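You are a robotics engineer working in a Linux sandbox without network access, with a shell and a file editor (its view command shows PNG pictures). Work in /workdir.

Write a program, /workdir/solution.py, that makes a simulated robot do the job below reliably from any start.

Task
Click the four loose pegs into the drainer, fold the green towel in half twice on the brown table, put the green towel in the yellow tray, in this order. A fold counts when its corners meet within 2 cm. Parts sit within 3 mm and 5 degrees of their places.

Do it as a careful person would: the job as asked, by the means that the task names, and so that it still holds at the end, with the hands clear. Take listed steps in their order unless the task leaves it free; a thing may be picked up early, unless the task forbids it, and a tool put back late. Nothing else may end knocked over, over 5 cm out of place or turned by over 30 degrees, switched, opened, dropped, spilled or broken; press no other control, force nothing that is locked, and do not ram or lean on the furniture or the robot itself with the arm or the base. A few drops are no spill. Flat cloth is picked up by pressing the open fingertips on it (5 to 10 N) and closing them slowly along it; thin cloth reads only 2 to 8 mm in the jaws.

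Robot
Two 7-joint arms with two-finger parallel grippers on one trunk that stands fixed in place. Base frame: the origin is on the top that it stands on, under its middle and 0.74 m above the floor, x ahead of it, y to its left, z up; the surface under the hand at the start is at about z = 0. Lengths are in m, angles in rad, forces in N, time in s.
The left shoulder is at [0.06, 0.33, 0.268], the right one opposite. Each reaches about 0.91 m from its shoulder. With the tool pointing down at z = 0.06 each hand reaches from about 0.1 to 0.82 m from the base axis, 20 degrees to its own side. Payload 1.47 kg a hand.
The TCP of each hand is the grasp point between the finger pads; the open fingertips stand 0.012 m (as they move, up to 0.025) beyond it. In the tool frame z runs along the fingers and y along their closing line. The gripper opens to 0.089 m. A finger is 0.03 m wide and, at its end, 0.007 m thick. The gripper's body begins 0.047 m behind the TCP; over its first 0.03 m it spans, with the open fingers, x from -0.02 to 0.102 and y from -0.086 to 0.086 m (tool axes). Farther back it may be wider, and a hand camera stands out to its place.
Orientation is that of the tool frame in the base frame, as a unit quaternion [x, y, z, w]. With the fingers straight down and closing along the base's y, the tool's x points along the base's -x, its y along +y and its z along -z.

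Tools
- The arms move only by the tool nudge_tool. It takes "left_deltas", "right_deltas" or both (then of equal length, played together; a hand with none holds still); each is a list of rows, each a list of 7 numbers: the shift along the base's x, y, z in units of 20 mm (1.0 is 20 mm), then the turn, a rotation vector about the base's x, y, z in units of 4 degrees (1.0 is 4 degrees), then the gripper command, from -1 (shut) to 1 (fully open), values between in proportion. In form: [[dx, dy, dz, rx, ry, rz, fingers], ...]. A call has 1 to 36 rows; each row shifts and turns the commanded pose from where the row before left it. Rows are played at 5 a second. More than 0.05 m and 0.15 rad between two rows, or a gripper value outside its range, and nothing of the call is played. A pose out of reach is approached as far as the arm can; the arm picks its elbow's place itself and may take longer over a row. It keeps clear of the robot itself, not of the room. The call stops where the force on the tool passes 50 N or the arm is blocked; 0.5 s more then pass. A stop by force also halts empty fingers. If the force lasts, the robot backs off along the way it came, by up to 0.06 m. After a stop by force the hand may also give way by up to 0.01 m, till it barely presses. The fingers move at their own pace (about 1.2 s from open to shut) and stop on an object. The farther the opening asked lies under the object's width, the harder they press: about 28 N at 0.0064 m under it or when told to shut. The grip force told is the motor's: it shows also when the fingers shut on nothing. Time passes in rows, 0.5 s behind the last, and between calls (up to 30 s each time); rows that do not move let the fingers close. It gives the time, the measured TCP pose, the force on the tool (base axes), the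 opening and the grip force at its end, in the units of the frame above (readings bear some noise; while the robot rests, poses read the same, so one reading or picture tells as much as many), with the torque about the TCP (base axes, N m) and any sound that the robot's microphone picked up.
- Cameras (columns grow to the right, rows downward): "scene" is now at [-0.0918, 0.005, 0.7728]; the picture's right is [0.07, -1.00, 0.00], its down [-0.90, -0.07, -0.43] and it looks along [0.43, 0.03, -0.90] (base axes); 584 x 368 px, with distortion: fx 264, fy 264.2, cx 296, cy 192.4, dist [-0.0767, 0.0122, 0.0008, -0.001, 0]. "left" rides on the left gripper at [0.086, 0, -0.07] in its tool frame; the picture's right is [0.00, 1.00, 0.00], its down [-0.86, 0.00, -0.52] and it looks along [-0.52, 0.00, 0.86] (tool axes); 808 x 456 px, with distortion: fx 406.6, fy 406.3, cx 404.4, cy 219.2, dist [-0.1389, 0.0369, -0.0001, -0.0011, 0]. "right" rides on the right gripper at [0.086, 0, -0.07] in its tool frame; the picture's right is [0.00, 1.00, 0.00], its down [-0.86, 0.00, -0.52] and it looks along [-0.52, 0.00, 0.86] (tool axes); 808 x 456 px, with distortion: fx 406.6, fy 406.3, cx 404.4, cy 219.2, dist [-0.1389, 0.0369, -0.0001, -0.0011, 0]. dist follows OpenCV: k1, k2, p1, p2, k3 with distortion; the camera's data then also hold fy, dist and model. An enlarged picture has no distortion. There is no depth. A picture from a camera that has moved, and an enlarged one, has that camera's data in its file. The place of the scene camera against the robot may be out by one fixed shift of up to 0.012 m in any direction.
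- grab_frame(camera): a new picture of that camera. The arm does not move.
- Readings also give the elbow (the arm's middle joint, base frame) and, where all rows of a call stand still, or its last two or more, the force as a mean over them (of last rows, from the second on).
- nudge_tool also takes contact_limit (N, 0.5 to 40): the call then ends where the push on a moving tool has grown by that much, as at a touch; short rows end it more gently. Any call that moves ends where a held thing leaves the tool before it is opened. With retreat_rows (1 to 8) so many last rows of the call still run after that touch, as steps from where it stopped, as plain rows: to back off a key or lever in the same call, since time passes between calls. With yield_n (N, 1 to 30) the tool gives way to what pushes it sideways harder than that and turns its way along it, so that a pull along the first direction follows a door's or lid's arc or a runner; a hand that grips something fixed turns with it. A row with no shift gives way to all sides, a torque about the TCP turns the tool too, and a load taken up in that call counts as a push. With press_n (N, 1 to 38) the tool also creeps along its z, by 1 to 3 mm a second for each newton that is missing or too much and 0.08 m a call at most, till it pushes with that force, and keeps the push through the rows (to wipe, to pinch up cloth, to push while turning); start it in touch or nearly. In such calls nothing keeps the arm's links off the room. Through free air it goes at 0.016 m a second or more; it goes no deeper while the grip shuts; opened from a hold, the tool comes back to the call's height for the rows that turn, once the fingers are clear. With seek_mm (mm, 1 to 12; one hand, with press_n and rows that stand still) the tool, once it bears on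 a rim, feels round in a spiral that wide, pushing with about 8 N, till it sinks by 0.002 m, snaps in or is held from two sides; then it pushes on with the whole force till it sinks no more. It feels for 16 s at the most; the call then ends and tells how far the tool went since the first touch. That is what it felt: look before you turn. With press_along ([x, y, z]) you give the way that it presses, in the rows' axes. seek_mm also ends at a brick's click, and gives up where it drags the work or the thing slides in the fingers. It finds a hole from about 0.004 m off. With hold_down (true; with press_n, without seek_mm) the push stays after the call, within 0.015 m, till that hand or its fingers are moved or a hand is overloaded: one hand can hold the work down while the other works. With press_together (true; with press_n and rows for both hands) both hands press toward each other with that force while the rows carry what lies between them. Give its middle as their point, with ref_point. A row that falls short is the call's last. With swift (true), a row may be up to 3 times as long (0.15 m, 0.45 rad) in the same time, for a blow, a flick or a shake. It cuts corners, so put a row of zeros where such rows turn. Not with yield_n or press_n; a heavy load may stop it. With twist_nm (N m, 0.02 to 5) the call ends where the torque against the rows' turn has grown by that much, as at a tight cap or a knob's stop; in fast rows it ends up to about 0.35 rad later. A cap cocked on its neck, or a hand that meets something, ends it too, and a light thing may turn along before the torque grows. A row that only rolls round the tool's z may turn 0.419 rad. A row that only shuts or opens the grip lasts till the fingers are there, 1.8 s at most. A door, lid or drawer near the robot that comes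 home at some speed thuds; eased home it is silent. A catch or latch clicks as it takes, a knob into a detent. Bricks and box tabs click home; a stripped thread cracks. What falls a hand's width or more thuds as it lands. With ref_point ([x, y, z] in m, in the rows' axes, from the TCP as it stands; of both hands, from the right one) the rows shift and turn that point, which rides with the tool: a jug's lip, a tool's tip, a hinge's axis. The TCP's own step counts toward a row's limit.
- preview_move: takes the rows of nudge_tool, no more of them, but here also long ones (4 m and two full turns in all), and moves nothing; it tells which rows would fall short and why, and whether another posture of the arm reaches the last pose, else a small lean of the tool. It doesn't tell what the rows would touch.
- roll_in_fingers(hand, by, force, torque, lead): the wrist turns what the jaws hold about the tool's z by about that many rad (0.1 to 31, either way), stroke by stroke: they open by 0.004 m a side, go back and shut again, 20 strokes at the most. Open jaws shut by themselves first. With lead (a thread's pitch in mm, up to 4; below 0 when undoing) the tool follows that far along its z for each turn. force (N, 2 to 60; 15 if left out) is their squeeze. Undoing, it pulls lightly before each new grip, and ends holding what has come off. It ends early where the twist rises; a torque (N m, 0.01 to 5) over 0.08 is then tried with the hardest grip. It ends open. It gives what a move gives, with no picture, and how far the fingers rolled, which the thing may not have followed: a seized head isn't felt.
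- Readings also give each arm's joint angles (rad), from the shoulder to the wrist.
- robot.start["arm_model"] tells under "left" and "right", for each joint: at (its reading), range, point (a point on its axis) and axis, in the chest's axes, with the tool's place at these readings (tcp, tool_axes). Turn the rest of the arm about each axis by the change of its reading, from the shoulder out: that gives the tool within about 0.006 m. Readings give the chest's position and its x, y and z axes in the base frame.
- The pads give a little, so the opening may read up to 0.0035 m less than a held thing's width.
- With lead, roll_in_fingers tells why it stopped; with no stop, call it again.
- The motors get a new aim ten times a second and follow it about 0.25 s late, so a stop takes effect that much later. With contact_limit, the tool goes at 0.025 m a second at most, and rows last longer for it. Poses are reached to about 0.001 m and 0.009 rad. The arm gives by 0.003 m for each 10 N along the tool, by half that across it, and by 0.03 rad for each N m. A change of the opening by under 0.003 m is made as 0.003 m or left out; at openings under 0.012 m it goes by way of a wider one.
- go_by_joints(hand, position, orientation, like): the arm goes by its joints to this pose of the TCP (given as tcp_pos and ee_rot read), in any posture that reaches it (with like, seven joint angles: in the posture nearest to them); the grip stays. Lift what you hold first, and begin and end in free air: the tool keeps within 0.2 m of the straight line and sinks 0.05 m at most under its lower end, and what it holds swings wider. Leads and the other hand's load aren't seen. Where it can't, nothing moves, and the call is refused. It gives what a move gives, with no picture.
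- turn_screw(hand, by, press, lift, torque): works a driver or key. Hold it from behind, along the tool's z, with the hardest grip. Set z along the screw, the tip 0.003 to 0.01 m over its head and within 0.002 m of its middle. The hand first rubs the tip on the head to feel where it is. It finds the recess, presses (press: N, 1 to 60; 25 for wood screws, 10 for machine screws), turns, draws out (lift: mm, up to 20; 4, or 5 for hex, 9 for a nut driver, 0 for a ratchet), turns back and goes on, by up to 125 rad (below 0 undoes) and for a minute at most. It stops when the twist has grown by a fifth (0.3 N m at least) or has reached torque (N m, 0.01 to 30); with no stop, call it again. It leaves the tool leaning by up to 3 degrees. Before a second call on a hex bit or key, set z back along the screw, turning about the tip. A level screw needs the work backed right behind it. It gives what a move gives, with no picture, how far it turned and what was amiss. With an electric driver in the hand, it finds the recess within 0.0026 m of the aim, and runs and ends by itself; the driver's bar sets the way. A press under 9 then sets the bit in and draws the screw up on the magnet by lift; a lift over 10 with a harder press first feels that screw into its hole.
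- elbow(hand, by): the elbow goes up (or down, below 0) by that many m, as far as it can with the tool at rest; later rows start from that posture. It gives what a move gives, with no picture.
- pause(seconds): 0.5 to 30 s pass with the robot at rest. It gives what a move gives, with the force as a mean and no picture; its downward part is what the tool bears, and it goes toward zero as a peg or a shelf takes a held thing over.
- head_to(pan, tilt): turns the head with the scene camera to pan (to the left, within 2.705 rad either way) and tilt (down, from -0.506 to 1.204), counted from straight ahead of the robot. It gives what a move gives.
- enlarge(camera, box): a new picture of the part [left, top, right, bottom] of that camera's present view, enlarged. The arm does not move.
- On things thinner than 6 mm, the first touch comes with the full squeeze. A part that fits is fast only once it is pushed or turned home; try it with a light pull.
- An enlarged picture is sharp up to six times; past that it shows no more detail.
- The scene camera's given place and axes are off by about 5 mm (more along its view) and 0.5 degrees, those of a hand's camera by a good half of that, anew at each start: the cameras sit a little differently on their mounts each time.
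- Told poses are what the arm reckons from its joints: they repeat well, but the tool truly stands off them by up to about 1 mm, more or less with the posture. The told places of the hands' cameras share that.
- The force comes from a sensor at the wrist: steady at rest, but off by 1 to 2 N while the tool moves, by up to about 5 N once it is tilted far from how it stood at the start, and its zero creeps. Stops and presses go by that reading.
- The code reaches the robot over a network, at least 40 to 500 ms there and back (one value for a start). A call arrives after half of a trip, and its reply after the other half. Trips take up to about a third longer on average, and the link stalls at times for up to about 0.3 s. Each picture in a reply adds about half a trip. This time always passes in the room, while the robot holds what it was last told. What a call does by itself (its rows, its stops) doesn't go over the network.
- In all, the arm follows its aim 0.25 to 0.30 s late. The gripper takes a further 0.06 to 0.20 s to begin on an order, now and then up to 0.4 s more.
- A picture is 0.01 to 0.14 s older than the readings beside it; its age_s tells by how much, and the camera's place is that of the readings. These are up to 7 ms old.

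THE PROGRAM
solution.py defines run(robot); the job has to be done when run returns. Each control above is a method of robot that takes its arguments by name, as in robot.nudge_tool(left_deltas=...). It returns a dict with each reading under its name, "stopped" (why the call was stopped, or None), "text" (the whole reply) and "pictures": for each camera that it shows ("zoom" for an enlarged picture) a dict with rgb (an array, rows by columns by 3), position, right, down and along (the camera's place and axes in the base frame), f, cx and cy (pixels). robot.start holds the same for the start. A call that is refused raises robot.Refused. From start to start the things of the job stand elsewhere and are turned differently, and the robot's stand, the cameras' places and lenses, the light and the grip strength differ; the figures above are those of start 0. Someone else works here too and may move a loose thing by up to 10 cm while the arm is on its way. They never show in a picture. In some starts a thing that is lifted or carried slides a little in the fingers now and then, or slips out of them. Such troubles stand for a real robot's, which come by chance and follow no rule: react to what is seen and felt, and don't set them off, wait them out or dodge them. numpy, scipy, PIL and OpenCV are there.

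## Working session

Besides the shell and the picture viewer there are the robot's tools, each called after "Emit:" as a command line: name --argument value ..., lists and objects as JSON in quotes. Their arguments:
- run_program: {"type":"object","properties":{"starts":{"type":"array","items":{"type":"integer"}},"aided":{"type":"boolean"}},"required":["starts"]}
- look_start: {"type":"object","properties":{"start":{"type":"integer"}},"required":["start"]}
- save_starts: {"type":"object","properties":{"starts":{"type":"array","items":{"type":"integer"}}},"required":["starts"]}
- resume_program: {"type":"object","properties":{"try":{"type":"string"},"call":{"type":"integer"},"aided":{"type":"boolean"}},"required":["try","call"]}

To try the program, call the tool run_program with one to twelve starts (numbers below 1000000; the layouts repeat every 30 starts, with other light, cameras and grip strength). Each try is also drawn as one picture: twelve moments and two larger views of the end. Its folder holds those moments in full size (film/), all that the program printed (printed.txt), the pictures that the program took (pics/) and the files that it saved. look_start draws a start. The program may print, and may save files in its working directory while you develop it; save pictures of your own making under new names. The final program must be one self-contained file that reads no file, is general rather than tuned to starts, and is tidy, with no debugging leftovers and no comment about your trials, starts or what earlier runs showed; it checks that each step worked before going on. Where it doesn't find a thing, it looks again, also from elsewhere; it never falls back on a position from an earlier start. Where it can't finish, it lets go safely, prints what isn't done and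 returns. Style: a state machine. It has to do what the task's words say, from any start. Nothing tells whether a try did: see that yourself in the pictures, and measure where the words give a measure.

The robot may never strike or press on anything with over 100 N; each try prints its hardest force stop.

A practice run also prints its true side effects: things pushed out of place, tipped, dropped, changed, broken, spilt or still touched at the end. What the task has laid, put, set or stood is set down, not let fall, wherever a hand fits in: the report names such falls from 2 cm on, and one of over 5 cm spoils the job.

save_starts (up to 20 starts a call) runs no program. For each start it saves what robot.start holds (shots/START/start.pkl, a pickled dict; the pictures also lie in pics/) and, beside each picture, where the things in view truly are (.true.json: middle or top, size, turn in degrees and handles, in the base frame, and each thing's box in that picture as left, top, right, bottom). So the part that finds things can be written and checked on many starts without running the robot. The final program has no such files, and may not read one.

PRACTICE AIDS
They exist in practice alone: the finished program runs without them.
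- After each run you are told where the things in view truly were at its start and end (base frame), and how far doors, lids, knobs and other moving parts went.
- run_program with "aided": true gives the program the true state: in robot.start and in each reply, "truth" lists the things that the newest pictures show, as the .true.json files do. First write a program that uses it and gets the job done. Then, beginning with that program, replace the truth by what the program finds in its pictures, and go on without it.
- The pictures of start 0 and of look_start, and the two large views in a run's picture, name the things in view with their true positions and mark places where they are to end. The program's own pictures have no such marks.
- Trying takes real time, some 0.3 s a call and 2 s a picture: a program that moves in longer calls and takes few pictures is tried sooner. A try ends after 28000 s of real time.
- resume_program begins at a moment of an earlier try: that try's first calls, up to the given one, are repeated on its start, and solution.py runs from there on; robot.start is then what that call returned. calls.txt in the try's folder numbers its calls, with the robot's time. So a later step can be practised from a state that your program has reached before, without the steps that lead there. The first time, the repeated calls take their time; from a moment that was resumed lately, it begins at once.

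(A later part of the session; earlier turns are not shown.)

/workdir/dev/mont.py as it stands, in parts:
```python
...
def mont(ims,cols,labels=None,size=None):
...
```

Emit:
run_program --starts '[0,2,3,4,5,6,8,10,15,19,24,27]' --aided true

```text
start 0: the program ran to its end; ended at 13 s after 9 calls; force stops 0; side effects: none; picture: runs/014_start0/film.png
truly, at the start (base frame, m): drainer peg middle [0.432, -0.254, 0.061], turned 55.0 degrees; drainer peg middle [0.391, -0.226, 0.061], turned 55.0 degrees; drainer peg middle [0.461, -0.213, 0.061], turned 55.0 degrees; drainer peg middle [0.42, -0.185, 0.061], turned 55.0 degrees; green towel middle [0.278, -0.026, 0.02], its own corners [[0.373, -0.005, 0.001], [0.283, 0.02, 0.001], [0.146, -0.044, 0.001], [0.229, -0.017, 0.025]], 19% lying open; brown table top [0.165, 0.03, 0.0], turned -90.0 degrees; yellow tray top [0.305, 0.338, 0.004], turned -108.0 degrees; peg block middle [0.426, -0.22, 0.01], turned 55.0 degrees; glassware drainer middle [0.225, -0.255, 0.064], turned 90.0 degrees; yellow tray middle [0.305, 0.338, 0.011], turned 72.0 degrees
truly, at the end (base frame, m): drainer peg middle [0.432, -0.254, 0.061], turned 55.0 degrees; drainer peg middle [0.391, -0.226, 0.061], turned 55.0 degrees; drainer peg middle [0.461, -0.213, 0.061], turned 55.0 degrees; drainer peg middle [0.42, -0.185, 0.061], turned 55.0 degrees; green towel middle [0.278, -0.026, 0.02], its own corners [[0.373, -0.005, 0.001], [0.283, 0.02, 0.001], [0.146, -0.044, 0.001], [0.229, -0.017, 0.025]], 19% lying open; brown table top [0.165, 0.03, 0.0], turned -90.0 degrees; yellow tray top [0.305, 0.338, 0.004], turned -108.0 degrees; peg block middle [0.426, -0.22, 0.01], turned 55.0 degrees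; yellow tray middle [0.305, 0.338, 0.011], turned 72.0 degrees; glassware drainer middle [0.225, -0.255, 0.064], turned 90.0 degrees

start 2: the program ran to its end; ended at 16 s after 9 calls; force stops 0; side effects: none; picture: runs/014_start2/film.png
truly, at the start (base frame, m): drainer peg middle [0.431, -0.255, 0.061], turned 120.0 degrees; drainer peg middle [0.388, -0.281, 0.061], turned 120.0 degrees; drainer peg middle [0.405, -0.212, 0.061], turned 120.0 degrees; drainer peg middle [0.362, -0.237, 0.061], turned 120.0 degrees; green towel middle [0.22, -0.113, 0.022], its own corners [[0.316, -0.079, 0.001], [0.226, -0.064, 0.001], [0.108, -0.104, 0.001], [0.167, -0.091, 0.032]], 17% lying open; brown table top [0.165, -0.07, 0.0], turned -90.0 degrees; yellow tray top [0.329, 0.293, 0.004], turned -102.0 degrees; peg block middle [0.397, -0.246, 0.01], turned 120.0 degrees; glassware drainer middle [0.225, -0.355, 0.064], turned 90.0 degrees; yellow tray middle [0.329, 0.293, 0.011], turned 78.0 degrees
truly, at the end (base frame, m): drainer peg middle [0.431, -0.255, 0.061], turned 120.0 degrees; drainer peg middle [0.388, -0.281, 0.061], turned 120.0 degrees; drainer peg middle [0.405, -0.212, 0.061], turned 120.0 degrees; drainer peg middle [0.362, -0.237, 0.061], turned 120.0 degrees; green towel middle [0.22, -0.113, 0.022], its own corners [[0.316, -0.079, 0.001], [0.226, -0.064, 0.001], [0.108, -0.104, 0.001], [0.167, -0.091, 0.032]], 17% lying open; brown table top [0.165, -0.07, 0.0], turned -90.0 degrees; yellow tray top [0.329, 0.293, 0.004], turned -102.0 degrees; peg block middle [0.397, -0.246, 0.01], turned 120.0 degrees; yellow tray middle [0.329, 0.293, 0.011], turned 78.0 degrees; glassware drainer middle [0.225, -0.355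, 0.064], turned 90.0 degrees

start 3: the program ran to its end; ended at 11 s after 9 calls; force stops 0; side effects: none; picture: runs/014_start3/film.png
truly, at the start (base frame, m): drainer peg middle [0.438, -0.373, 0.061], turned 122.0 degrees; drainer peg middle [0.395, -0.4, 0.061], turned 122.0 degrees; drainer peg middle [0.411, -0.331, 0.061], turned 122.0 degrees; drainer peg middle [0.369, -0.357, 0.061], turned 122.0 degrees; green towel middle [0.181, -0.195, 0.021], its own corners [[0.285, -0.178, 0.001], [0.205, -0.139, 0.001], [0.071, -0.148, 0.001], [0.146, -0.167, 0.032]], 23% lying open; brown table top [0.165, -0.17, 0.0], turned -90.0 degrees; yellow tray top [0.227, 0.077, 0.004], turned -86.0 degrees; peg block middle [0.403, -0.365, 0.01], turned 122.0 degrees; glassware drainer middle [0.225, -0.455, 0.064], turned 90.0 degrees; yellow tray middle [0.227, 0.077, 0.011], turned 94.0 degrees
truly, at the end (base frame, m): drainer peg middle [0.438, -0.373, 0.061], turned 122.0 degrees; drainer peg middle [0.395, -0.4, 0.061], turned 122.0 degrees; drainer peg middle [0.411, -0.331, 0.061], turned 122.0 degrees; drainer peg middle [0.369, -0.357, 0.061], turned 122.0 degrees; green towel middle [0.181, -0.195, 0.021], its own corners [[0.285, -0.178, 0.001], [0.205, -0.139, 0.001], [0.071, -0.148, 0.001], [0.146, -0.167, 0.032]], 23% lying open; brown table top [0.165, -0.17, 0.0], turned -90.0 degrees; yellow tray top [0.227, 0.077, 0.004], turned -86.0 degrees; peg block middle [0.403, -0.365, 0.01], turned 122.0 degrees

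start 4: the program ran to its end; ended at 14 s after 9 calls; force stops 0; side effects: none; picture: runs/014_start4/film.png
truly, at the start (base frame, m): drainer peg middle [0.025, 0.147, 0.061], turned -104.0 degrees; drainer peg middle [0.073, 0.134, 0.061], turned -104.0 degrees; drainer peg middle [0.013, 0.098, 0.061], turned -104.0 degrees; drainer peg middle [0.061, 0.086, 0.061], turned -104.0 degrees; green towel middle [0.142, -0.173, 0.021], its own corners [[0.047, -0.173, 0.001], [0.126, -0.221, 0.001], [0.262, -0.211, 0.001], [0.193, -0.211, 0.024]], 20% lying open; brown table top [0.285, -0.18, 0.0], turned 90.0 degrees; yellow tray top [0.294, -0.476, 0.004], turned 116.0 degrees; glassware drainer middle [0.225, 0.105, 0.064], turned -90.0 degrees; yellow tray middle [0.294, -0.476, 0.011], turned -64.0 degrees
truly, at the end (base frame, m): drainer peg middle [0.025, 0.147, 0.061], turned -104.0 degrees; drainer peg middle [0.073, 0.134, 0.061], turned -104.0 degrees; drainer peg middle [0.013, 0.098, 0.061], turned -104.0 degrees; drainer peg middle [0.061, 0.086, 0.061], turned -104.0 degrees; green towel middle [0.142, -0.173, 0.021], its own corners [[0.047, -0.173, 0.001], [0.126, -0.221, 0.001], [0.262, -0.211, 0.001], [0.193, -0.211, 0.024]], 20% lying open; brown table top [0.285, -0.18, 0.0], turned 90.0 degrees; yellow tray top [0.294, -0.476, 0.004], turned 116.0 degrees; yellow tray middle [0.294, -0.476, 0.011], turned -64.0 degrees; glassware drainer middle [0.225, 0.105, 0.064], turned -90.0 degrees

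start 5: the program ran to its end; ended at 13 s after 9 calls; force stops 0; side effects: none; picture: runs/014_start5/film.png
truly, at the start (base frame, m): drainer peg middle [0.024, 0.204, 0.061], turned -99.0 degrees; drainer peg middle [0.073, 0.196, 0.061], turned -99.0 degrees; drainer peg middle [0.015, 0.155, 0.061], turned -99.0 degrees; drainer peg middle [0.065, 0.147, 0.061], turned -99.0 degrees; green towel middle [0.206, 0.015, 0.023], its own corners [[0.101, 0.026, 0.001], [0.182, -0.026, 0.001], [0.337, 0.004, 0.001], [0.233, -0.034, 0.02]], 20% lying open; brown table top [0.285, 0.02, 0.0], turned 90.0 degrees; yellow tray top [0.292, -0.316, 0.004], turned 80.0 degrees; glassware drainer middle [0.225, 0.305, 0.064], turned -90.0 degrees
truly, at the end (base frame, m): drainer peg middle [0.024, 0.204, 0.061], turned -99.0 degrees; drainer peg middle [0.073, 0.196, 0.061], turned -99.0 degrees; drainer peg middle [0.015, 0.155, 0.061], turned -99.0 degrees; drainer peg middle [0.065, 0.147, 0.061], turned -99.0 degrees; green towel middle [0.206, 0.015, 0.023], its own corners [[0.101, 0.026, 0.001], [0.182, -0.026, 0.001], [0.337, 0.004, 0.001], [0.233, -0.034, 0.02]], 20% lying open; brown table top [0.285, 0.02, 0.0], turned 90.0 degrees; yellow tray top [0.292, -0.316, 0.004], turned 80.0 degrees; yellow tray middle [0.292, -0.316, 0.011], turned -100.0 degrees; glassware drainer middle [0.225, 0.305, 0.064], turned -90.0 degrees

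start 6: the program ran to its end; ended at 12 s after 9 calls; force stops 0; side effects: none; picture: runs/014_start6/film.png
truly, at the start (base frame, m): drainer peg middle [0.405, -0.026, 0.061], turned 102.0 degrees; drainer peg middle [0.356, -0.037, 0.061], turned 102.0 degrees; drainer peg middle [0.394, 0.023, 0.061], turned 102.0 degrees; drainer peg middle [0.345, 0.012, 0.061], turned 102.0 degrees; green towel middle [0.267, 0.178, 0.022], its own corners [[0.361, 0.233, 0.001], [0.278, 0.245, 0.001], [0.163, 0.209, 0.001], [0.224, 0.197, 0.033]], 21% lying open; brown table top [0.115, 0.18, 0.0], turned -90.0 degrees; peg block middle [0.375, -0.007, 0.01], turned 102.0 degrees; glassware drainer middle [0.175, -0.105, 0.064], turned 90.0 degrees; yellow tray middle [0.155, 0.533, 0.011], turned 81.0 degrees
truly, at the end (base frame, m): drainer peg middle [0.405, -0.026, 0.061], turned 102.0 degrees; drainer peg middle [0.356, -0.037, 0.061], turned 102.0 degrees; drainer peg middle [0.394, 0.023, 0.061], turned 102.0 degrees; drainer peg middle [0.345, 0.012, 0.061], turned 102.0 degrees; green towel middle [0.267, 0.178, 0.022], its own corners [[0.361, 0.233, 0.001], [0.278, 0.245, 0.001], [0.163, 0.209, 0.001], [0.224, 0.197, 0.033]], 21% lying open; brown table top [0.115, 0.18, 0.0], turned -90.0 degrees; yellow tray top [0.155, 0.533, 0.004], turned -99.0 degrees

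start 8: the program ran to its end; ended at 12 s after 9 calls; force stops 0; side effects: none; picture: runs/014_start8/film.png
truly, at the start (base frame, m): drainer peg middle [0.408, -0.569, 0.061], turned 83.0 degrees; drainer peg middle [0.358, -0.562, 0.061], turned 83.0 degrees; drainer peg middle [0.414, -0.519, 0.061], turned 83.0 degrees; drainer peg middle [0.365, -0.513, 0.061], turned 83.0 degrees; green towel middle [0.254, -0.255, 0.021], its own corners [[0.357, -0.202, 0.001], [0.262, -0.198, 0.001], [0.147, -0.242, 0.001], [0.205, -0.242, 0.038]], 19% lying open; brown table top [0.115, -0.27, 0.0], turned -90.0 degrees; yellow tray top [0.248, 0.058, 0.004], turned -93.0 degrees; glassware drainer middle [0.175, -0.555, 0.064], turned 90.0 degrees; peg block middle [0.386, -0.541, 0.01], turned 83.0 degrees; yellow tray middle [0.248, 0.058, 0.011], turned 87.0 degrees
truly, at the end (base frame, m): drainer peg middle [0.408, -0.569, 0.061], turned 83.0 degrees; drainer peg middle [0.358, -0.562, 0.061], turned 83.0 degrees; drainer peg middle [0.414, -0.519, 0.061], turned 83.0 degrees; drainer peg middle [0.365, -0.513, 0.061], turned 83.0 degrees; green towel middle [0.254, -0.255, 0.021], its own corners [[0.357, -0.202, 0.001], [0.262, -0.198, 0.001], [0.147, -0.242, 0.001], [0.205, -0.242, 0.038]], 19% lying open; brown table top [0.115, -0.27, 0.0], turned -90.0 degrees; yellow tray top [0.248, 0.058, 0.004], turned -93.0 degrees

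start 10: the program ran to its end; ended at 11 s after 9 calls; force stops 0; side effects: none; picture: runs/014_start10/film.png
truly, at the start (base frame, m): drainer peg middle [0.381, 0.004, 0.061], turned 78.0 degrees; drainer peg middle [0.332, 0.014, 0.061], turned 78.0 degrees; drainer peg middle [0.391, 0.053, 0.061], turned 78.0 degrees; drainer peg middle [0.342, 0.063, 0.061], turned 78.0 degrees; green towel middle [0.169, 0.126, 0.025], its own corners [[0.271, 0.174, 0.001], [0.172, 0.179, 0.001], [0.052, 0.09, 0.001], [0.154, 0.174, 0.008]], 18% lying open; brown table top [0.115, 0.18, 0.0], turned -90.0 degrees; yellow tray middle [0.212, 0.544, 0.011], turned 111.0 degrees; peg block middle [0.362, 0.034, 0.01], turned 78.0 degrees
truly, at the end (base frame, m): drainer peg middle [0.381, 0.004, 0.061], turned 78.0 degrees; drainer peg middle [0.332, 0.014, 0.061], turned 78.0 degrees; drainer peg middle [0.391, 0.053, 0.061], turned 78.0 degrees; drainer peg middle [0.342, 0.063, 0.061], turned 78.0 degrees; green towel middle [0.169, 0.126, 0.025], its own corners [[0.271, 0.174, 0.001], [0.172, 0.179, 0.001], [0.052, 0.09, 0.001], [0.154, 0.174, 0.008]], 18% lying open; brown table top [0.115, 0.18, 0.0], turned -90.0 degrees; yellow tray top [0.212, 0.544, 0.004], turned -69.0 degrees; peg block middle [0.362, 0.034, 0.01], turned 78.0 degrees

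start 15: the program ran to its end; ended at 12 s after 9 calls; force stops 0; side effects: none; picture: runs/014_start15/film.png
truly, at the start (base frame, m): drainer peg middle [0.03, 0.146, 0.061], turned -92.0 degrees; drainer peg middle [0.08, 0.145, 0.061], turned -92.0 degrees; drainer peg middle [0.028, 0.096, 0.061], turned -92.0 degrees; drainer peg middle [0.078, 0.095, 0.061], turned -92.0 degrees; green towel middle [0.236, -0.116, 0.022], its own corners [[0.126, -0.159, 0.001], [0.215, -0.166, 0.001], [0.358, -0.126, 0.001], [0.258, -0.147, 0.037]], 19% lying open; brown table top [0.285, -0.18, 0.0], turned 90.0 degrees; yellow tray top [0.291, -0.439, 0.004], turned 105.0 degrees; glassware drainer middle [0.225, 0.105, 0.064], turned -90.0 degrees; yellow tray middle [0.291, -0.439, 0.011], turned -75.0 degrees; peg block middle [0.054, 0.12, 0.01], turned -92.0 degrees
truly, at the end (base frame, m): drainer peg middle [0.03, 0.146, 0.061], turned -92.0 degrees; drainer peg middle [0.08, 0.145, 0.061], turned -92.0 degrees; drainer peg middle [0.028, 0.096, 0.061], turned -92.0 degrees; drainer peg middle [0.078, 0.095, 0.061], turned -92.0 degrees; green towel middle [0.236, -0.116, 0.022], its own corners [[0.126, -0.159, 0.001], [0.215, -0.166, 0.001], [0.358, -0.126, 0.001], [0.258, -0.147, 0.037]], 19% lying open; brown table top [0.285, -0.18, 0.0], turned 90.0 degrees; yellow tray top [0.291, -0.439, 0.004], turned 105.0 degrees; yellow tray middle [0.291, -0.439, 0.011], turned -75.0 degrees; glassware drainer middle [0.225, 0.105, 0.064], turned -90.0 degrees

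start 19: the program ran to its end; ended at 13 s after 9 calls; force stops 0; side effects: none; picture: runs/014_start19/film.png
truly, at the start (base frame, m): drainer peg middle [0.442, -0.469, 0.061], turned 74.0 degrees; drainer peg middle [0.394, -0.456, 0.061], turned 74.0 degrees; drainer peg middle [0.455, -0.421, 0.061], turned 74.0 degrees; drainer peg middle [0.407, -0.407, 0.061], turned 74.0 degrees; green towel middle [0.248, -0.207, 0.022], its own corners [[0.343, -0.173, 0.001], [0.254, -0.157, 0.001], [0.129, -0.213, 0.001], [0.191, -0.189, 0.025]], 18% lying open; brown table top [0.165, -0.12, 0.0], turned -90.0 degrees; yellow tray top [0.226, 0.123, 0.004], turned -80.0 degrees; peg block middle [0.424, -0.438, 0.01], turned 74.0 degrees; glassware drainer middle [0.225, -0.405, 0.064], turned 90.0 degrees; yellow tray middle [0.226, 0.123, 0.011], turned 100.0 degrees
truly, at the end (base frame, m): drainer peg middle [0.442, -0.469, 0.061], turned 74.0 degrees; drainer peg middle [0.394, -0.456, 0.061], turned 74.0 degrees; drainer peg middle [0.455, -0.421, 0.061], turned 74.0 degrees; drainer peg middle [0.407, -0.407, 0.061], turned 74.0 degrees; green towel middle [0.248, -0.207, 0.022], its own corners [[0.343, -0.173, 0.001], [0.254, -0.157, 0.001], [0.129, -0.213, 0.001], [0.191, -0.189, 0.025]], 18% lying open; brown table top [0.165, -0.12, 0.0], turned -90.0 degrees; yellow tray top [0.226, 0.123, 0.004], turned -80.0 degrees; peg block middle [0.424, -0.438, 0.01], turned 74.0 degrees; glassware drainer middle [0.225, -0.405, 0.064], turned 90.0 degrees

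start 24: the program ran to its end; ended at 12 s after 9 calls; force stops 0; side effects: none; picture: runs/014_start24/film.png
truly, at the start (base frame, m): drainer peg middle [0.445, -0.392, 0.061], turned 100.0 degrees; drainer peg middle [0.396, -0.401, 0.061], turned 100.0 degrees; drainer peg middle [0.437, -0.343, 0.061], turned 100.0 degrees; drainer peg middle [0.387, -0.352, 0.061], turned 100.0 degrees; green towel middle [0.201, -0.132, 0.021], its own corners [[0.3, -0.116, 0.001], [0.215, -0.078, 0.001], [0.082, -0.106, 0.001], [0.151, -0.086, 0.019]], 21% lying open; brown table top [0.165, -0.07, 0.0], turned -90.0 degrees; yellow tray top [0.305, 0.294, 0.004], turned -118.0 degrees; peg block middle [0.416, -0.372, 0.01], turned 100.0 degrees; glassware drainer middle [0.225, -0.355, 0.064], turned 90.0 degrees
truly, at the end (base frame, m): drainer peg middle [0.445, -0.392, 0.061], turned 100.0 degrees; drainer peg middle [0.396, -0.401, 0.061], turned 100.0 degrees; drainer peg middle [0.437, -0.343, 0.061], turned 100.0 degrees; drainer peg middle [0.387, -0.352, 0.061], turned 100.0 degrees; green towel middle [0.201, -0.132, 0.021], its own corners [[0.3, -0.116, 0.001], [0.215, -0.078, 0.001], [0.082, -0.106, 0.001], [0.151, -0.086, 0.019]], 21% lying open; brown table top [0.165, -0.07, 0.0], turned -90.0 degrees; yellow tray top [0.305, 0.294, 0.004], turned -118.0 degrees; peg block middle [0.416, -0.372, 0.01], turned 100.0 degrees; yellow tray middle [0.305, 0.294, 0.011], turned 62.0 degrees; glassware drainer middle [0.225, -0.355, 0.064], turned 90.0 degrees

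start 27: the program ran to its end; ended at 14 s after 9 calls; force stops 0; side effects: none; picture: runs/014_start27/film.png
truly, at the start (base frame, m): drainer peg middle [0.398, -0.001, 0.061], turned 101.0 degrees; drainer peg middle [0.349, -0.011, 0.061], turned 101.0 degrees; drainer peg middle [0.389, 0.048, 0.061], turned 101.0 degrees; drainer peg middle [0.34, 0.038, 0.061], turned 101.0 degrees; green towel middle [0.197, 0.201, 0.022], its own corners [[0.297, 0.248, 0.001], [0.202, 0.26, 0.001], [0.084, 0.207, 0.002], [0.156, 0.214, 0.037]], 20% lying open; brown table top [0.115, 0.18, 0.0], turned -90.0 degrees; peg block middle [0.369, 0.019, 0.01], turned 101.0 degrees; yellow tray middle [0.144, 0.555, 0.011], turned 94.0 degrees
truly, at the end (base frame, m): drainer peg middle [0.398, -0.001, 0.061], turned 101.0 degrees; drainer peg middle [0.349, -0.011, 0.061], turned 101.0 degrees; drainer peg middle [0.389, 0.048, 0.061], turned 101.0 degrees; drainer peg middle [0.34, 0.038, 0.061], turned 101.0 degrees; green towel middle [0.197, 0.201, 0.022], its own corners [[0.297, 0.248, 0.001], [0.202, 0.26, 0.001], [0.084, 0.207, 0.002], [0.156, 0.214, 0.037]], 20% lying open; brown table top [0.115, 0.18, 0.0], turned -90.0 degrees; yellow tray top [0.144, 0.555, 0.004], turned -86.0 degrees
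```

```bash
cd /workdir; for d in $(ls -d runs/*| tail -12); do echo $d $(stat -c '%y' $d/solution.py $d/survey.pkl | cut -c12-19); done
```

```text
runs/014_start0 05:47:02 05:47:24
runs/014_start10 05:46:25 05:46:45
runs/014_start15 05:46:19 05:46:44
runs/014_start19 05:46:22 05:46:47
runs/014_start2 05:47:02 05:47:26
runs/014_start24 05:46:22 05:46:46
runs/014_start27 05:46:20 05:46:46
runs/014_start3 05:46:55 05:47:13
runs/014_start4 05:47:01 05:47:25
runs/014_start5 05:47:01 05:47:23
runs/014_start6 05:47:00 05:47:20
runs/014_start8 05:46:10 05:46:34
```

```bash
cd /workdir && ls && cat src/00_head.py src/10_camera.py src/20_motion.py
```

```text
dev
pics
runs
shots
solution.py
src
start0
view
"""Click four pegs into the drainer, spread and fold the towel twice, and lay it in the tray."""
import itertools
from collections import namedtuple

import cv2
import numpy as np
from scipy import ndimage, optimize
from scipy.spatial.transform import Rotation

# ---------------------------------------------------------------- the robot (m, rad)
HANDS = ("left", "right")
SIDE = {"left": 1.0, "right": -1.0}
OTHER = {"left": "right", "right": "left"}
BASE = {hand: np.array([0.06, 0.33 * SIDE[hand]]) for hand in HANDS}
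SHOULDER_Z, UPPER_ARM, FOREARM = 0.268, 0.2977, 0.3512
WRIST_BACK, WRIST_ASIDE = 0.247, 0.076
MAX_OPENING = 0.089
ROW_SHIFT, ROW_TURN, MAX_ROWS = 0.02, np.radians(4.0), 36
UP = np.array([0.0, 0.0, 1.0])


class Setback(Exception):
    """A step did not work; the state machine looks again and decides how to go on."""


def wrap(angle):
    return (angle + np.pi) % (2 * np.pi) - np.pi


def unit(vector):
    vector = np.asarray(vector, float)
    return vector / max(np.linalg.norm(vector), 1e-9)


def heading(vector):
    return np.arctan2(vector[1], vector[0])


def direction(angle):
    return np.array([np.cos(angle), np.sin(angle)])


def across(vector):
    return np.array([-vector[1], vector[0]])


def at(xy, z):
    return np.array([xy[0], xy[1], z], float)


def distance(a, b):
    return float(np.linalg.norm(np.asarray(a, float) - np.asarray(b, float)))
# ---------------------------------------------------------------- cameras
class View:
    """A picture with its camera's geometry; mount is a correction in the camera's own axes."""

    def __init__(self, picture, mount=None):
        self.rgb = np.ascontiguousarray(picture["rgb"], np.uint8)
        self.axes = np.array([picture[key] for key in ("right", "down", "along")], float)
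        self.position = np.array(picture["position"], float)
        if mount is not None:
            self.position = self.position + mount[:3] @ self.axes
            self.axes = Rotation.from_rotvec(mount[3:]).as_matrix().T @ self.axes
        self.focal = np.array([picture["f"], picture.get("fy", picture["f"])], float)
        self.centre = np.array([picture["cx"], picture["cy"]], float)
        self.dist = np.array(picture.get("dist", np.zeros(5)), float)
        self.size = np.array(self.rgb.shape[1::-1])

    def _distort(self, xy):
        k1, k2, p1, p2, k3 = self.dist
        x, y = xy[..., 0], xy[..., 1]
        r2 = np.minimum(x * x + y * y, 3.0)
        gain = 1 + r2 * (k1 + r2 * (k2 + r2 * k3))
        return np.stack([x * gain + 2 * p1 * x * y + p2 * (r2 + 2 * x * x),
                         y * gain + p1 * (r2 + 2 * y * y) + 2 * p2 * x * y], -1)

    def project_local(self, local):
        depth = np.maximum(local[..., 2:], 1e-4)
        return self._distort(local[..., :2] / depth) * self.focal + self.centre

    def project(self, points):
        return self.project_local((np.asarray(points, float) - self.position) @ self.axes.T)

    def rays(self, pixels):
        seen = (np.asarray(pixels, float) - self.centre) / self.focal
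        xy = seen.copy()
        for _ in range(12):
            xy += seen - self._distort(xy)
        return np.concatenate([xy, np.ones_like(xy[..., :1])], -1) @ self.axes

    def on_level(self, pixels, z=0.0):
        """Where the pixels' rays meet the level z, as x and y."""
        rays = self.rays(pixels)
        return self.position[:2] + rays[..., :2] * (z - self.position[2]) / np.minimum(rays[..., 2:], -1e-3)

    def shows(self, pixels, margin=0.0):
        return np.all((pixels >= margin) & (pixels <= self.size - 1 - margin), -1)

    def sample(self, image, points, outside=0.0):
        return sample(image, self.project(points), outside)


def sample(image, pixels, outside=0.0):
    """Bilinear values of an image at any array of pixels."""
    flat = np.clip(pixels, -1e4, 1e4).reshape(-1, 2).astype(np.float32)
    count = len(flat)
    flat = np.resize(flat, (-(-count // 1024), 1024, 2))
    values = cv2.remap(image, flat, None, cv2.INTER_LINEAR, borderValue=(outside,) * 4)
    return values.reshape((-1,) + image.shape[2:])[:count].reshape(pixels.shape[:-1] + image.shape[2:])


class Grid:
    """A map of part of the table: columns run along x, rows along y."""

    def __init__(self, low, high, step):
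        self.low, self.step = np.array(low, float), step
        counts = np.ceil((np.array(high) - self.low) / step).astype(int) + 1
        self.xy = self.low + step * np.stack(np.meshgrid(np.arange(counts[0]), np.arange(counts[1])), -1)
        self.shape = self.xy.shape[:2]

    def level(self, z):
        return np.concatenate([self.xy, np.full(self.shape + (1,), z)], -1)

    def cell(self, xy):
        return (np.asarray(xy, float) - self.low) / self.step

    def place(self, cell):
        return self.low + self.step * np.asarray(cell, float)
# ---------------------------------------------------------------- moving the arms
Pose = namedtuple("Pose", "p az tilt", defaults=(0.0,))
Pose.__doc__ = "TCP place; az: where the hand's camera side points; tilt: lean of the fingers toward that side."


def tool_rotation(az, tilt=0.0):
    return Rotation.from_euler("yz", [np.pi + tilt, az - np.pi])


def radial(hand, point):
    """Direction from the arm's base to a point."""
    return heading(np.asarray(point)[:2] - BASE[hand])


def unwound(hand, pose):
    """The same pose, its azimuth counted so that the last joint never has to pass its stop."""
    outward = radial(hand, pose.p)
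    return pose._replace(az=outward + wrap(pose.az - outward))


def blend(a, b, share):
    return Pose(*(x + (y - x) * share for x, y in zip(a, b)))


class Arms:
    """The robot's controls, with the newest readings kept."""

    def __init__(self, robot):
        self.robot = robot
        self.reading = robot.start
        self.mount = {}
        self.asked = {hand: 0.0 if self.reading[hand + "_grasp_force"] > 3 else self.opening(hand) for hand in HANDS}

    def call(self, control, **arguments):
        try:
            reply = getattr(self.robot, control)(**arguments)
        except self.robot.Refused as refusal:
            raise Setback(f"{control} was refused: {refusal}") from None
        if "left_tcp_pos" in reply:
            self.reading = reply
        return reply

    # readings
    def place(self, hand):
        return np.array(self.reading[hand + "_tcp_pos"], float)

    def rotation(self, hand):
        return Rotation.from_quat(self.reading[hand + "_ee_rot"])

    def force(self, hand):
        return np.array(self.reading[hand + "_ft_force"], float)

    def opening(self, hand):
        return float(self.reading[hand + "_gripper_width"])

    def pose(self, hand):
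        place, axes = self.place(hand), self.rotation(hand).as_matrix()
        wound = radial(hand, place) + SIDE[hand] * self.reading[hand + "_joint angles"][6]
        az = wound + wrap(heading(axes[:, 1]) + np.pi / 2 - wound)
        return Pose(place, az, np.arctan2(axes[:2, 2] @ direction(az), -axes[2, 2]))

    # pictures
    def picture(self, camera):
        return self.call("grab_frame", camera=camera)["pictures"][camera]

    def look(self, camera):
        return View(self.picture(camera), self.mount.get(camera))

    def enlarge(self, camera, view, points, margin):
        """An enlarged picture of the part of the present view that holds the points."""
        pixels = view.project(points)
        low = np.clip(pixels.min(0) - margin, 0, view.size - 24)
        high = np.clip(pixels.max(0) + margin, low + 20, view.size - 1)
        reply = self.call("enlarge", camera=camera, box=[int(v) for v in (*low, *high)])
        return View(reply["pictures"]["zoom"], self.mount.get(camera))

    # moves
    def _rows(self, ways, step, openings):
        """Rows that take each hand through its poses, all hands in step."""
        tracks = {hand: [self.pose(hand)] for hand in ways}
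        for stage in zip(*ways.values()):
            legs = {hand: (tracks[hand][-1], unwound(hand, pose)) for hand, pose in zip(ways, stage)}
            length = max(max(distance(a.p, b.p) / step, np.hypot(b.az - a.az, b.tilt - a.tilt) / (3.2 * step))
                         for a, b in legs.values())
            count = max(1, int(np.ceil(length - 0.02)))
            for hand, (a, b) in legs.items():
                tracks[hand] += [blend(a, b, k / count) for k in range(1, count + 1)]
        rows = {}
        for hand, track in tracks.items():
            turns = [self.rotation(hand)] + [tool_rotation(pose.az, pose.tilt) for pose in track[1:]]
            fingers = self.fingers(openings.get(hand, self.asked[hand]))
            rows[hand] = [[*((b.p - a.p) / ROW_SHIFT), *((s * r.inv()).as_rotvec() / ROW_TURN), fingers]
                          for a, b, r, s in zip(track, track[1:], turns, turns[1:])]
        return rows

    @staticmethod
    def fingers(opening):
        return float(np.clip(2 * opening / MAX_OPENING - 1, -1, 1))

    def play(self, rows, **options):
        """Plays rows; tells whether they ended at a touch that was asked for."""
        for first in range(0, len(next(iter(rows.values()))), MAX_ROWS):
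            part = {hand + "_deltas": np.array(part[first:first + MAX_ROWS], float).tolist()
                    for hand, part in rows.items()}
            reply = self.call("nudge_tool", **part, **options)
            if reply["stopped"]:
                if "as much as was asked" in reply["stopped"]:
                    return True
                raise Setback(reply["stopped"])
        return False

    def travel(self, ways, step=0.045, openings=None, slack=0.012, **options):
        """Moves one or both hands through lists of poses; tells whether a touch ended the move."""
        rows = self._rows(ways, step, openings or {})
        self.asked.update(openings or {})
        touched = self.play(rows, **options)
        for hand, way in ways.items():
            if not touched and distance(self.place(hand), way[-1].p) > slack:
                raise Setback(f"the {hand} hand fell short of its aim")
        return touched

    def go(self, hand, *poses, opening=None, **options):
        return self.travel({hand: poses}, openings=None if opening is None else {hand: opening}, **options)

    def shifted(self, hand, shift):
        pose = self.pose(hand)
        return pose._replace(p=pose.p + np.asarray(shift, float))

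    def grip(self, openings, rows=1, lead=0, **options):
        """Sets the jaws of one or both hands, over so many rows, after lead rows at rest."""
        self.play({hand: [[0] * 6 + [self.fingers(width)] for width in
                          [self.asked[hand]] * lead + list(np.linspace(self.asked[hand], opening, rows + 1)[1:])]
                   for hand, opening in openings.items()}, **options)
        self.asked.update(openings)

    def reachable(self, ways):
        """Asks the robot whether the hands can go through these poses from where they are."""
        rows = self._rows(ways, 0.3, {})
        try:
            reply = self.call("preview_move", **{hand + "_deltas": np.array(part).tolist() for hand, part in rows.items()})
        except Setback:
            return False
        return "fall short" not in reply["text"]

    def take_posture(self, hand, pose):
        """Goes to a pose by the joints, into the posture with the elbow straight up."""
        outward = radial(hand, pose.p)
        like = [-SIDE[hand] * outward, -0.5, 0.0, 2.1, 0.0, 1.4, SIDE[hand] * wrap(pose.az - outward)]
        reply = self.call("go_by_joints", hand=hand, position=pose.p.tolist(),
                          orientation=tool_rotation(pose.az, pose.tilt).as_quat().tolist(), like=like)
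        if reply["stopped"]:
            raise Setback(reply["stopped"])
```

```bash
cd /workdir && ls dev runs && cat dev/t_survey.py dev/show.py dev/mont.py dev/build.py
```

```text
dev:
__pycache__
build.py
lib0.py
mont.py
show.py
t_survey.py

runs:
003_start0
004_start0
005_start0
006_start0
007_start0
008_start0
009_start0
010_start0
011_start0
012_start5
012_start8
013_start5
014_start0
014_start10
014_start15
014_start19
014_start2
014_start24
014_start27
014_start3
014_start4
014_start5
014_start6
014_start8
import pickle
def run(robot):
    A=Arms(robot); out={}; truth={}
    def note(r):
        for x in r.get('truth',[]): truth[x['name']+str(x.get('centre',''))]=x
    note(robot.start)
    for h in sorted(HANDS,key=lambda h:-abs(A.place(h)[1])):
        p=np.array([0.42,0.28*SIDE[h],0.38]); A.take_posture(h,Pose(p,0.0,np.radians(12)))
    A.call('head_to',pan=0.0,tilt=1.12)
    def grab(c,k):
        r=A.call('grab_frame',camera=c); note(r); out[k]=r['pictures'][c]
    for h in HANDS: grab(h,h+'_open')
    out['reading']={k:v for k,v in A.reading.items() if k!='pictures'}
    A.grip({h:0.0 for h in HANDS})
    for h in HANDS: grab(h,h+'_shut')
    grab('scene','scene')
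    out['truth']=list(truth.values())
    pickle.dump(out,open('survey.pkl','wb'))
import sys,glob,os
from mont import *
# usage: show.py rundir|last cols scale names...
d=sys.argv[1]
if d=='last': d=sorted(glob.glob('/workdir/runs/*'))[-1]
elif not d.startswith('/'): d=sorted(glob.glob('/workdir/runs/'+d+'*'))[-1]
cols=int(sys.argv[2]); sc=float(sys.argv[3]); fs=[]
for n in sys.argv[4:]:
    fs+=sorted(glob.glob(d+'/pics/'+n+'*.png')) or sorted(glob.glob(d+'/'+n+'*.png')) or sorted(glob.glob(d+'/'+n+'*.jpg'))
ims=[cv2.imread(f) for f in fs]
ims=[cv2.resize(i,None,fx=sc,fy=sc,interpolation=cv2.INTER_AREA if sc<1 else cv2.INTER_CUBIC) for i in ims]
cv2.imwrite('/workdir/view/a.png',mont(ims,cols,[os.path.basename(f)[:-4] for f in fs])); print(len(fs))
import cv2,numpy as np
def mont(ims,cols,labels=None,size=None):
    if size: ims=[cv2.resize(i,size,interpolation=cv2.INTER_AREA if size[0]<i.shape[1] else cv2.INTER_CUBIC) for i in ims]
    h=max(i.shape[0] for i in ims); w=max(i.shape[1] for i in ims)
    rows=(len(ims)+cols-1)//cols
    out=np.zeros((rows*h,cols*w,3),np.uint8)
    for k,i in enumerate(ims):
        if i.ndim==2: i=cv2.cvtColor(i,cv2.COLOR_GRAY2BGR)
        y,x=(k//cols)*h,(k%cols)*w
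        out[y:y+i.shape[0],x:x+i.shape[1]]=i
        if labels: cv2.putText(out,str(labels[k]),(x+4,y+16),0,0.55,(0,255,255),1,cv2.LINE_AA)
    return out
import glob,sys,os
# build.py [extra files...] : concatenates src/*.py (+ extras) into solution.py ; --only N keeps files with prefix < N
args=sys.argv[1:]; lim=100; out='/workdir/solution.py'
if args and args[0]=='--only': lim=int(args[1]); args=args[2:]
if args and args[0]=='--out': out=args[1]; args=args[2:]
fs=[f for f in sorted(glob.glob('/workdir/src/*.py')) if int(os.path.basename(f)[:2])<lim]+args
open(out,'w').write('\n\n'.join(open(f).read().rstrip('\n')+'\n' for f in fs))
```

```bash
cd /workdir/dev && cat > sv.py <<'E'
import pickle,glob,json,sys,os
sys.path.insert(0,'/workdir/dev')
def load_src(lim=100):
    ns={}
    for f in sorted(glob.glob('/workdir/src/*.py')):
        if int(os.path.basename(f)[:2])<lim: exec(compile(open(f).read(),f,'exec'),ns)
    return ns
def surveys(pat='014'):
    out={}
    for d in glob.glob(f'/workdir/runs/{pat}_start*'):
        if os.path.exists(d+'/survey.pkl'): out[int(d.split('start')[-1])]=pickle.load(open(d+'/survey.pkl','rb'))
    return dict(sorted(out.items()))
E
python - <<'E'
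from sv import *; from mont import *
S=surveys()
ims=[];lab=[]
for s in [0,5,8,15]:
    for k in ['left_shut','scene','right_shut']:
        ims.append(S[s][k]['rgb'][:,:,::-1].copy()); lab.append(f'{s} {k}')
cv2.imwrite('/workdir/view/a.png',mont(ims,3,lab,(646,365)))
print(S[0]['left_open'].keys()); 
for t in S[0]['truth']: print(t)
E
```

```text
dict_keys(['position', 'right', 'down', 'along', 'f', 'cx', 'cy', 'fy', 'dist', 'model', 'age_s', 'rgb'])
{'name': 'drainer peg', 'centre': [0.432, -0.254, 0.061], 'size': [0.018, 0.018, 0.109], 'yaw': 55.0, 'tilt': 0, 'foot_top_z': [0.006, 0.115]}
{'name': 'drainer peg', 'centre': [0.391, -0.226, 0.061], 'size': [0.018, 0.018, 0.109], 'yaw': 55.0, 'tilt': 0, 'foot_top_z': [0.006, 0.115]}
{'name': 'drainer peg', 'centre': [0.461, -0.213, 0.061], 'size': [0.018, 0.018, 0.109], 'yaw': 55.0, 'tilt': 0, 'foot_top_z': [0.006, 0.115]}
{'name': 'drainer peg', 'centre': [0.42, -0.185, 0.061], 'size': [0.018, 0.018, 0.109], 'yaw': 55.0, 'tilt': 0, 'foot_top_z': [0.006, 0.115]}
{'name': 'green towel', 'centre': [0.278, -0.026, 0.02], 'corners': [[0.379, -0.001, 0.015], [0.343, 0.051, 0.001], [0.146, -0.044, 0.001], [0.165, -0.091, 0.006]], 'top_z': 0.06, 'own_corners': [[0.373, -0.005, 0.001], [0.283, 0.02, 0.001], [0.146, -0.044, 0.001], [0.229, -0.017, 0.025]], 'lies_open': 0.19}
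{'name': 'brown table', 'top': [0.165, 0.03, 0.0], 'size': [1.29, 0.69], 'yaw': -90.0}
{'name': 'yellow tray', 'top': [0.305, 0.338, 0.004], 'size': [0.192, 0.252], 'yaw': -108.0}
{'name': 'peg block', 'centre': [0.426, -0.22, 0.01], 'size': [0.09, 0.09, 0.02], 'yaw': 55.0, 'tilt': 0, 'foot_top_z': [0.0, 0.02]}
{'name': 'glassware drainer', 'centre': [0.225, -0.255, 0.064], 'size': [0.115, 0.17, 0.127], 'yaw': 90.0, 'tilt': 0, 'foot_top_z': [0.0, 0.127]}
{'name': 'yellow tray', 'centre': [0.305, 0.338, 0.011], 'size': [0.2, 0.26, 0.022], 'yaw': 72.0, 'tilt': 0, 'foot_top_z': [0.0, 0.022]}
```

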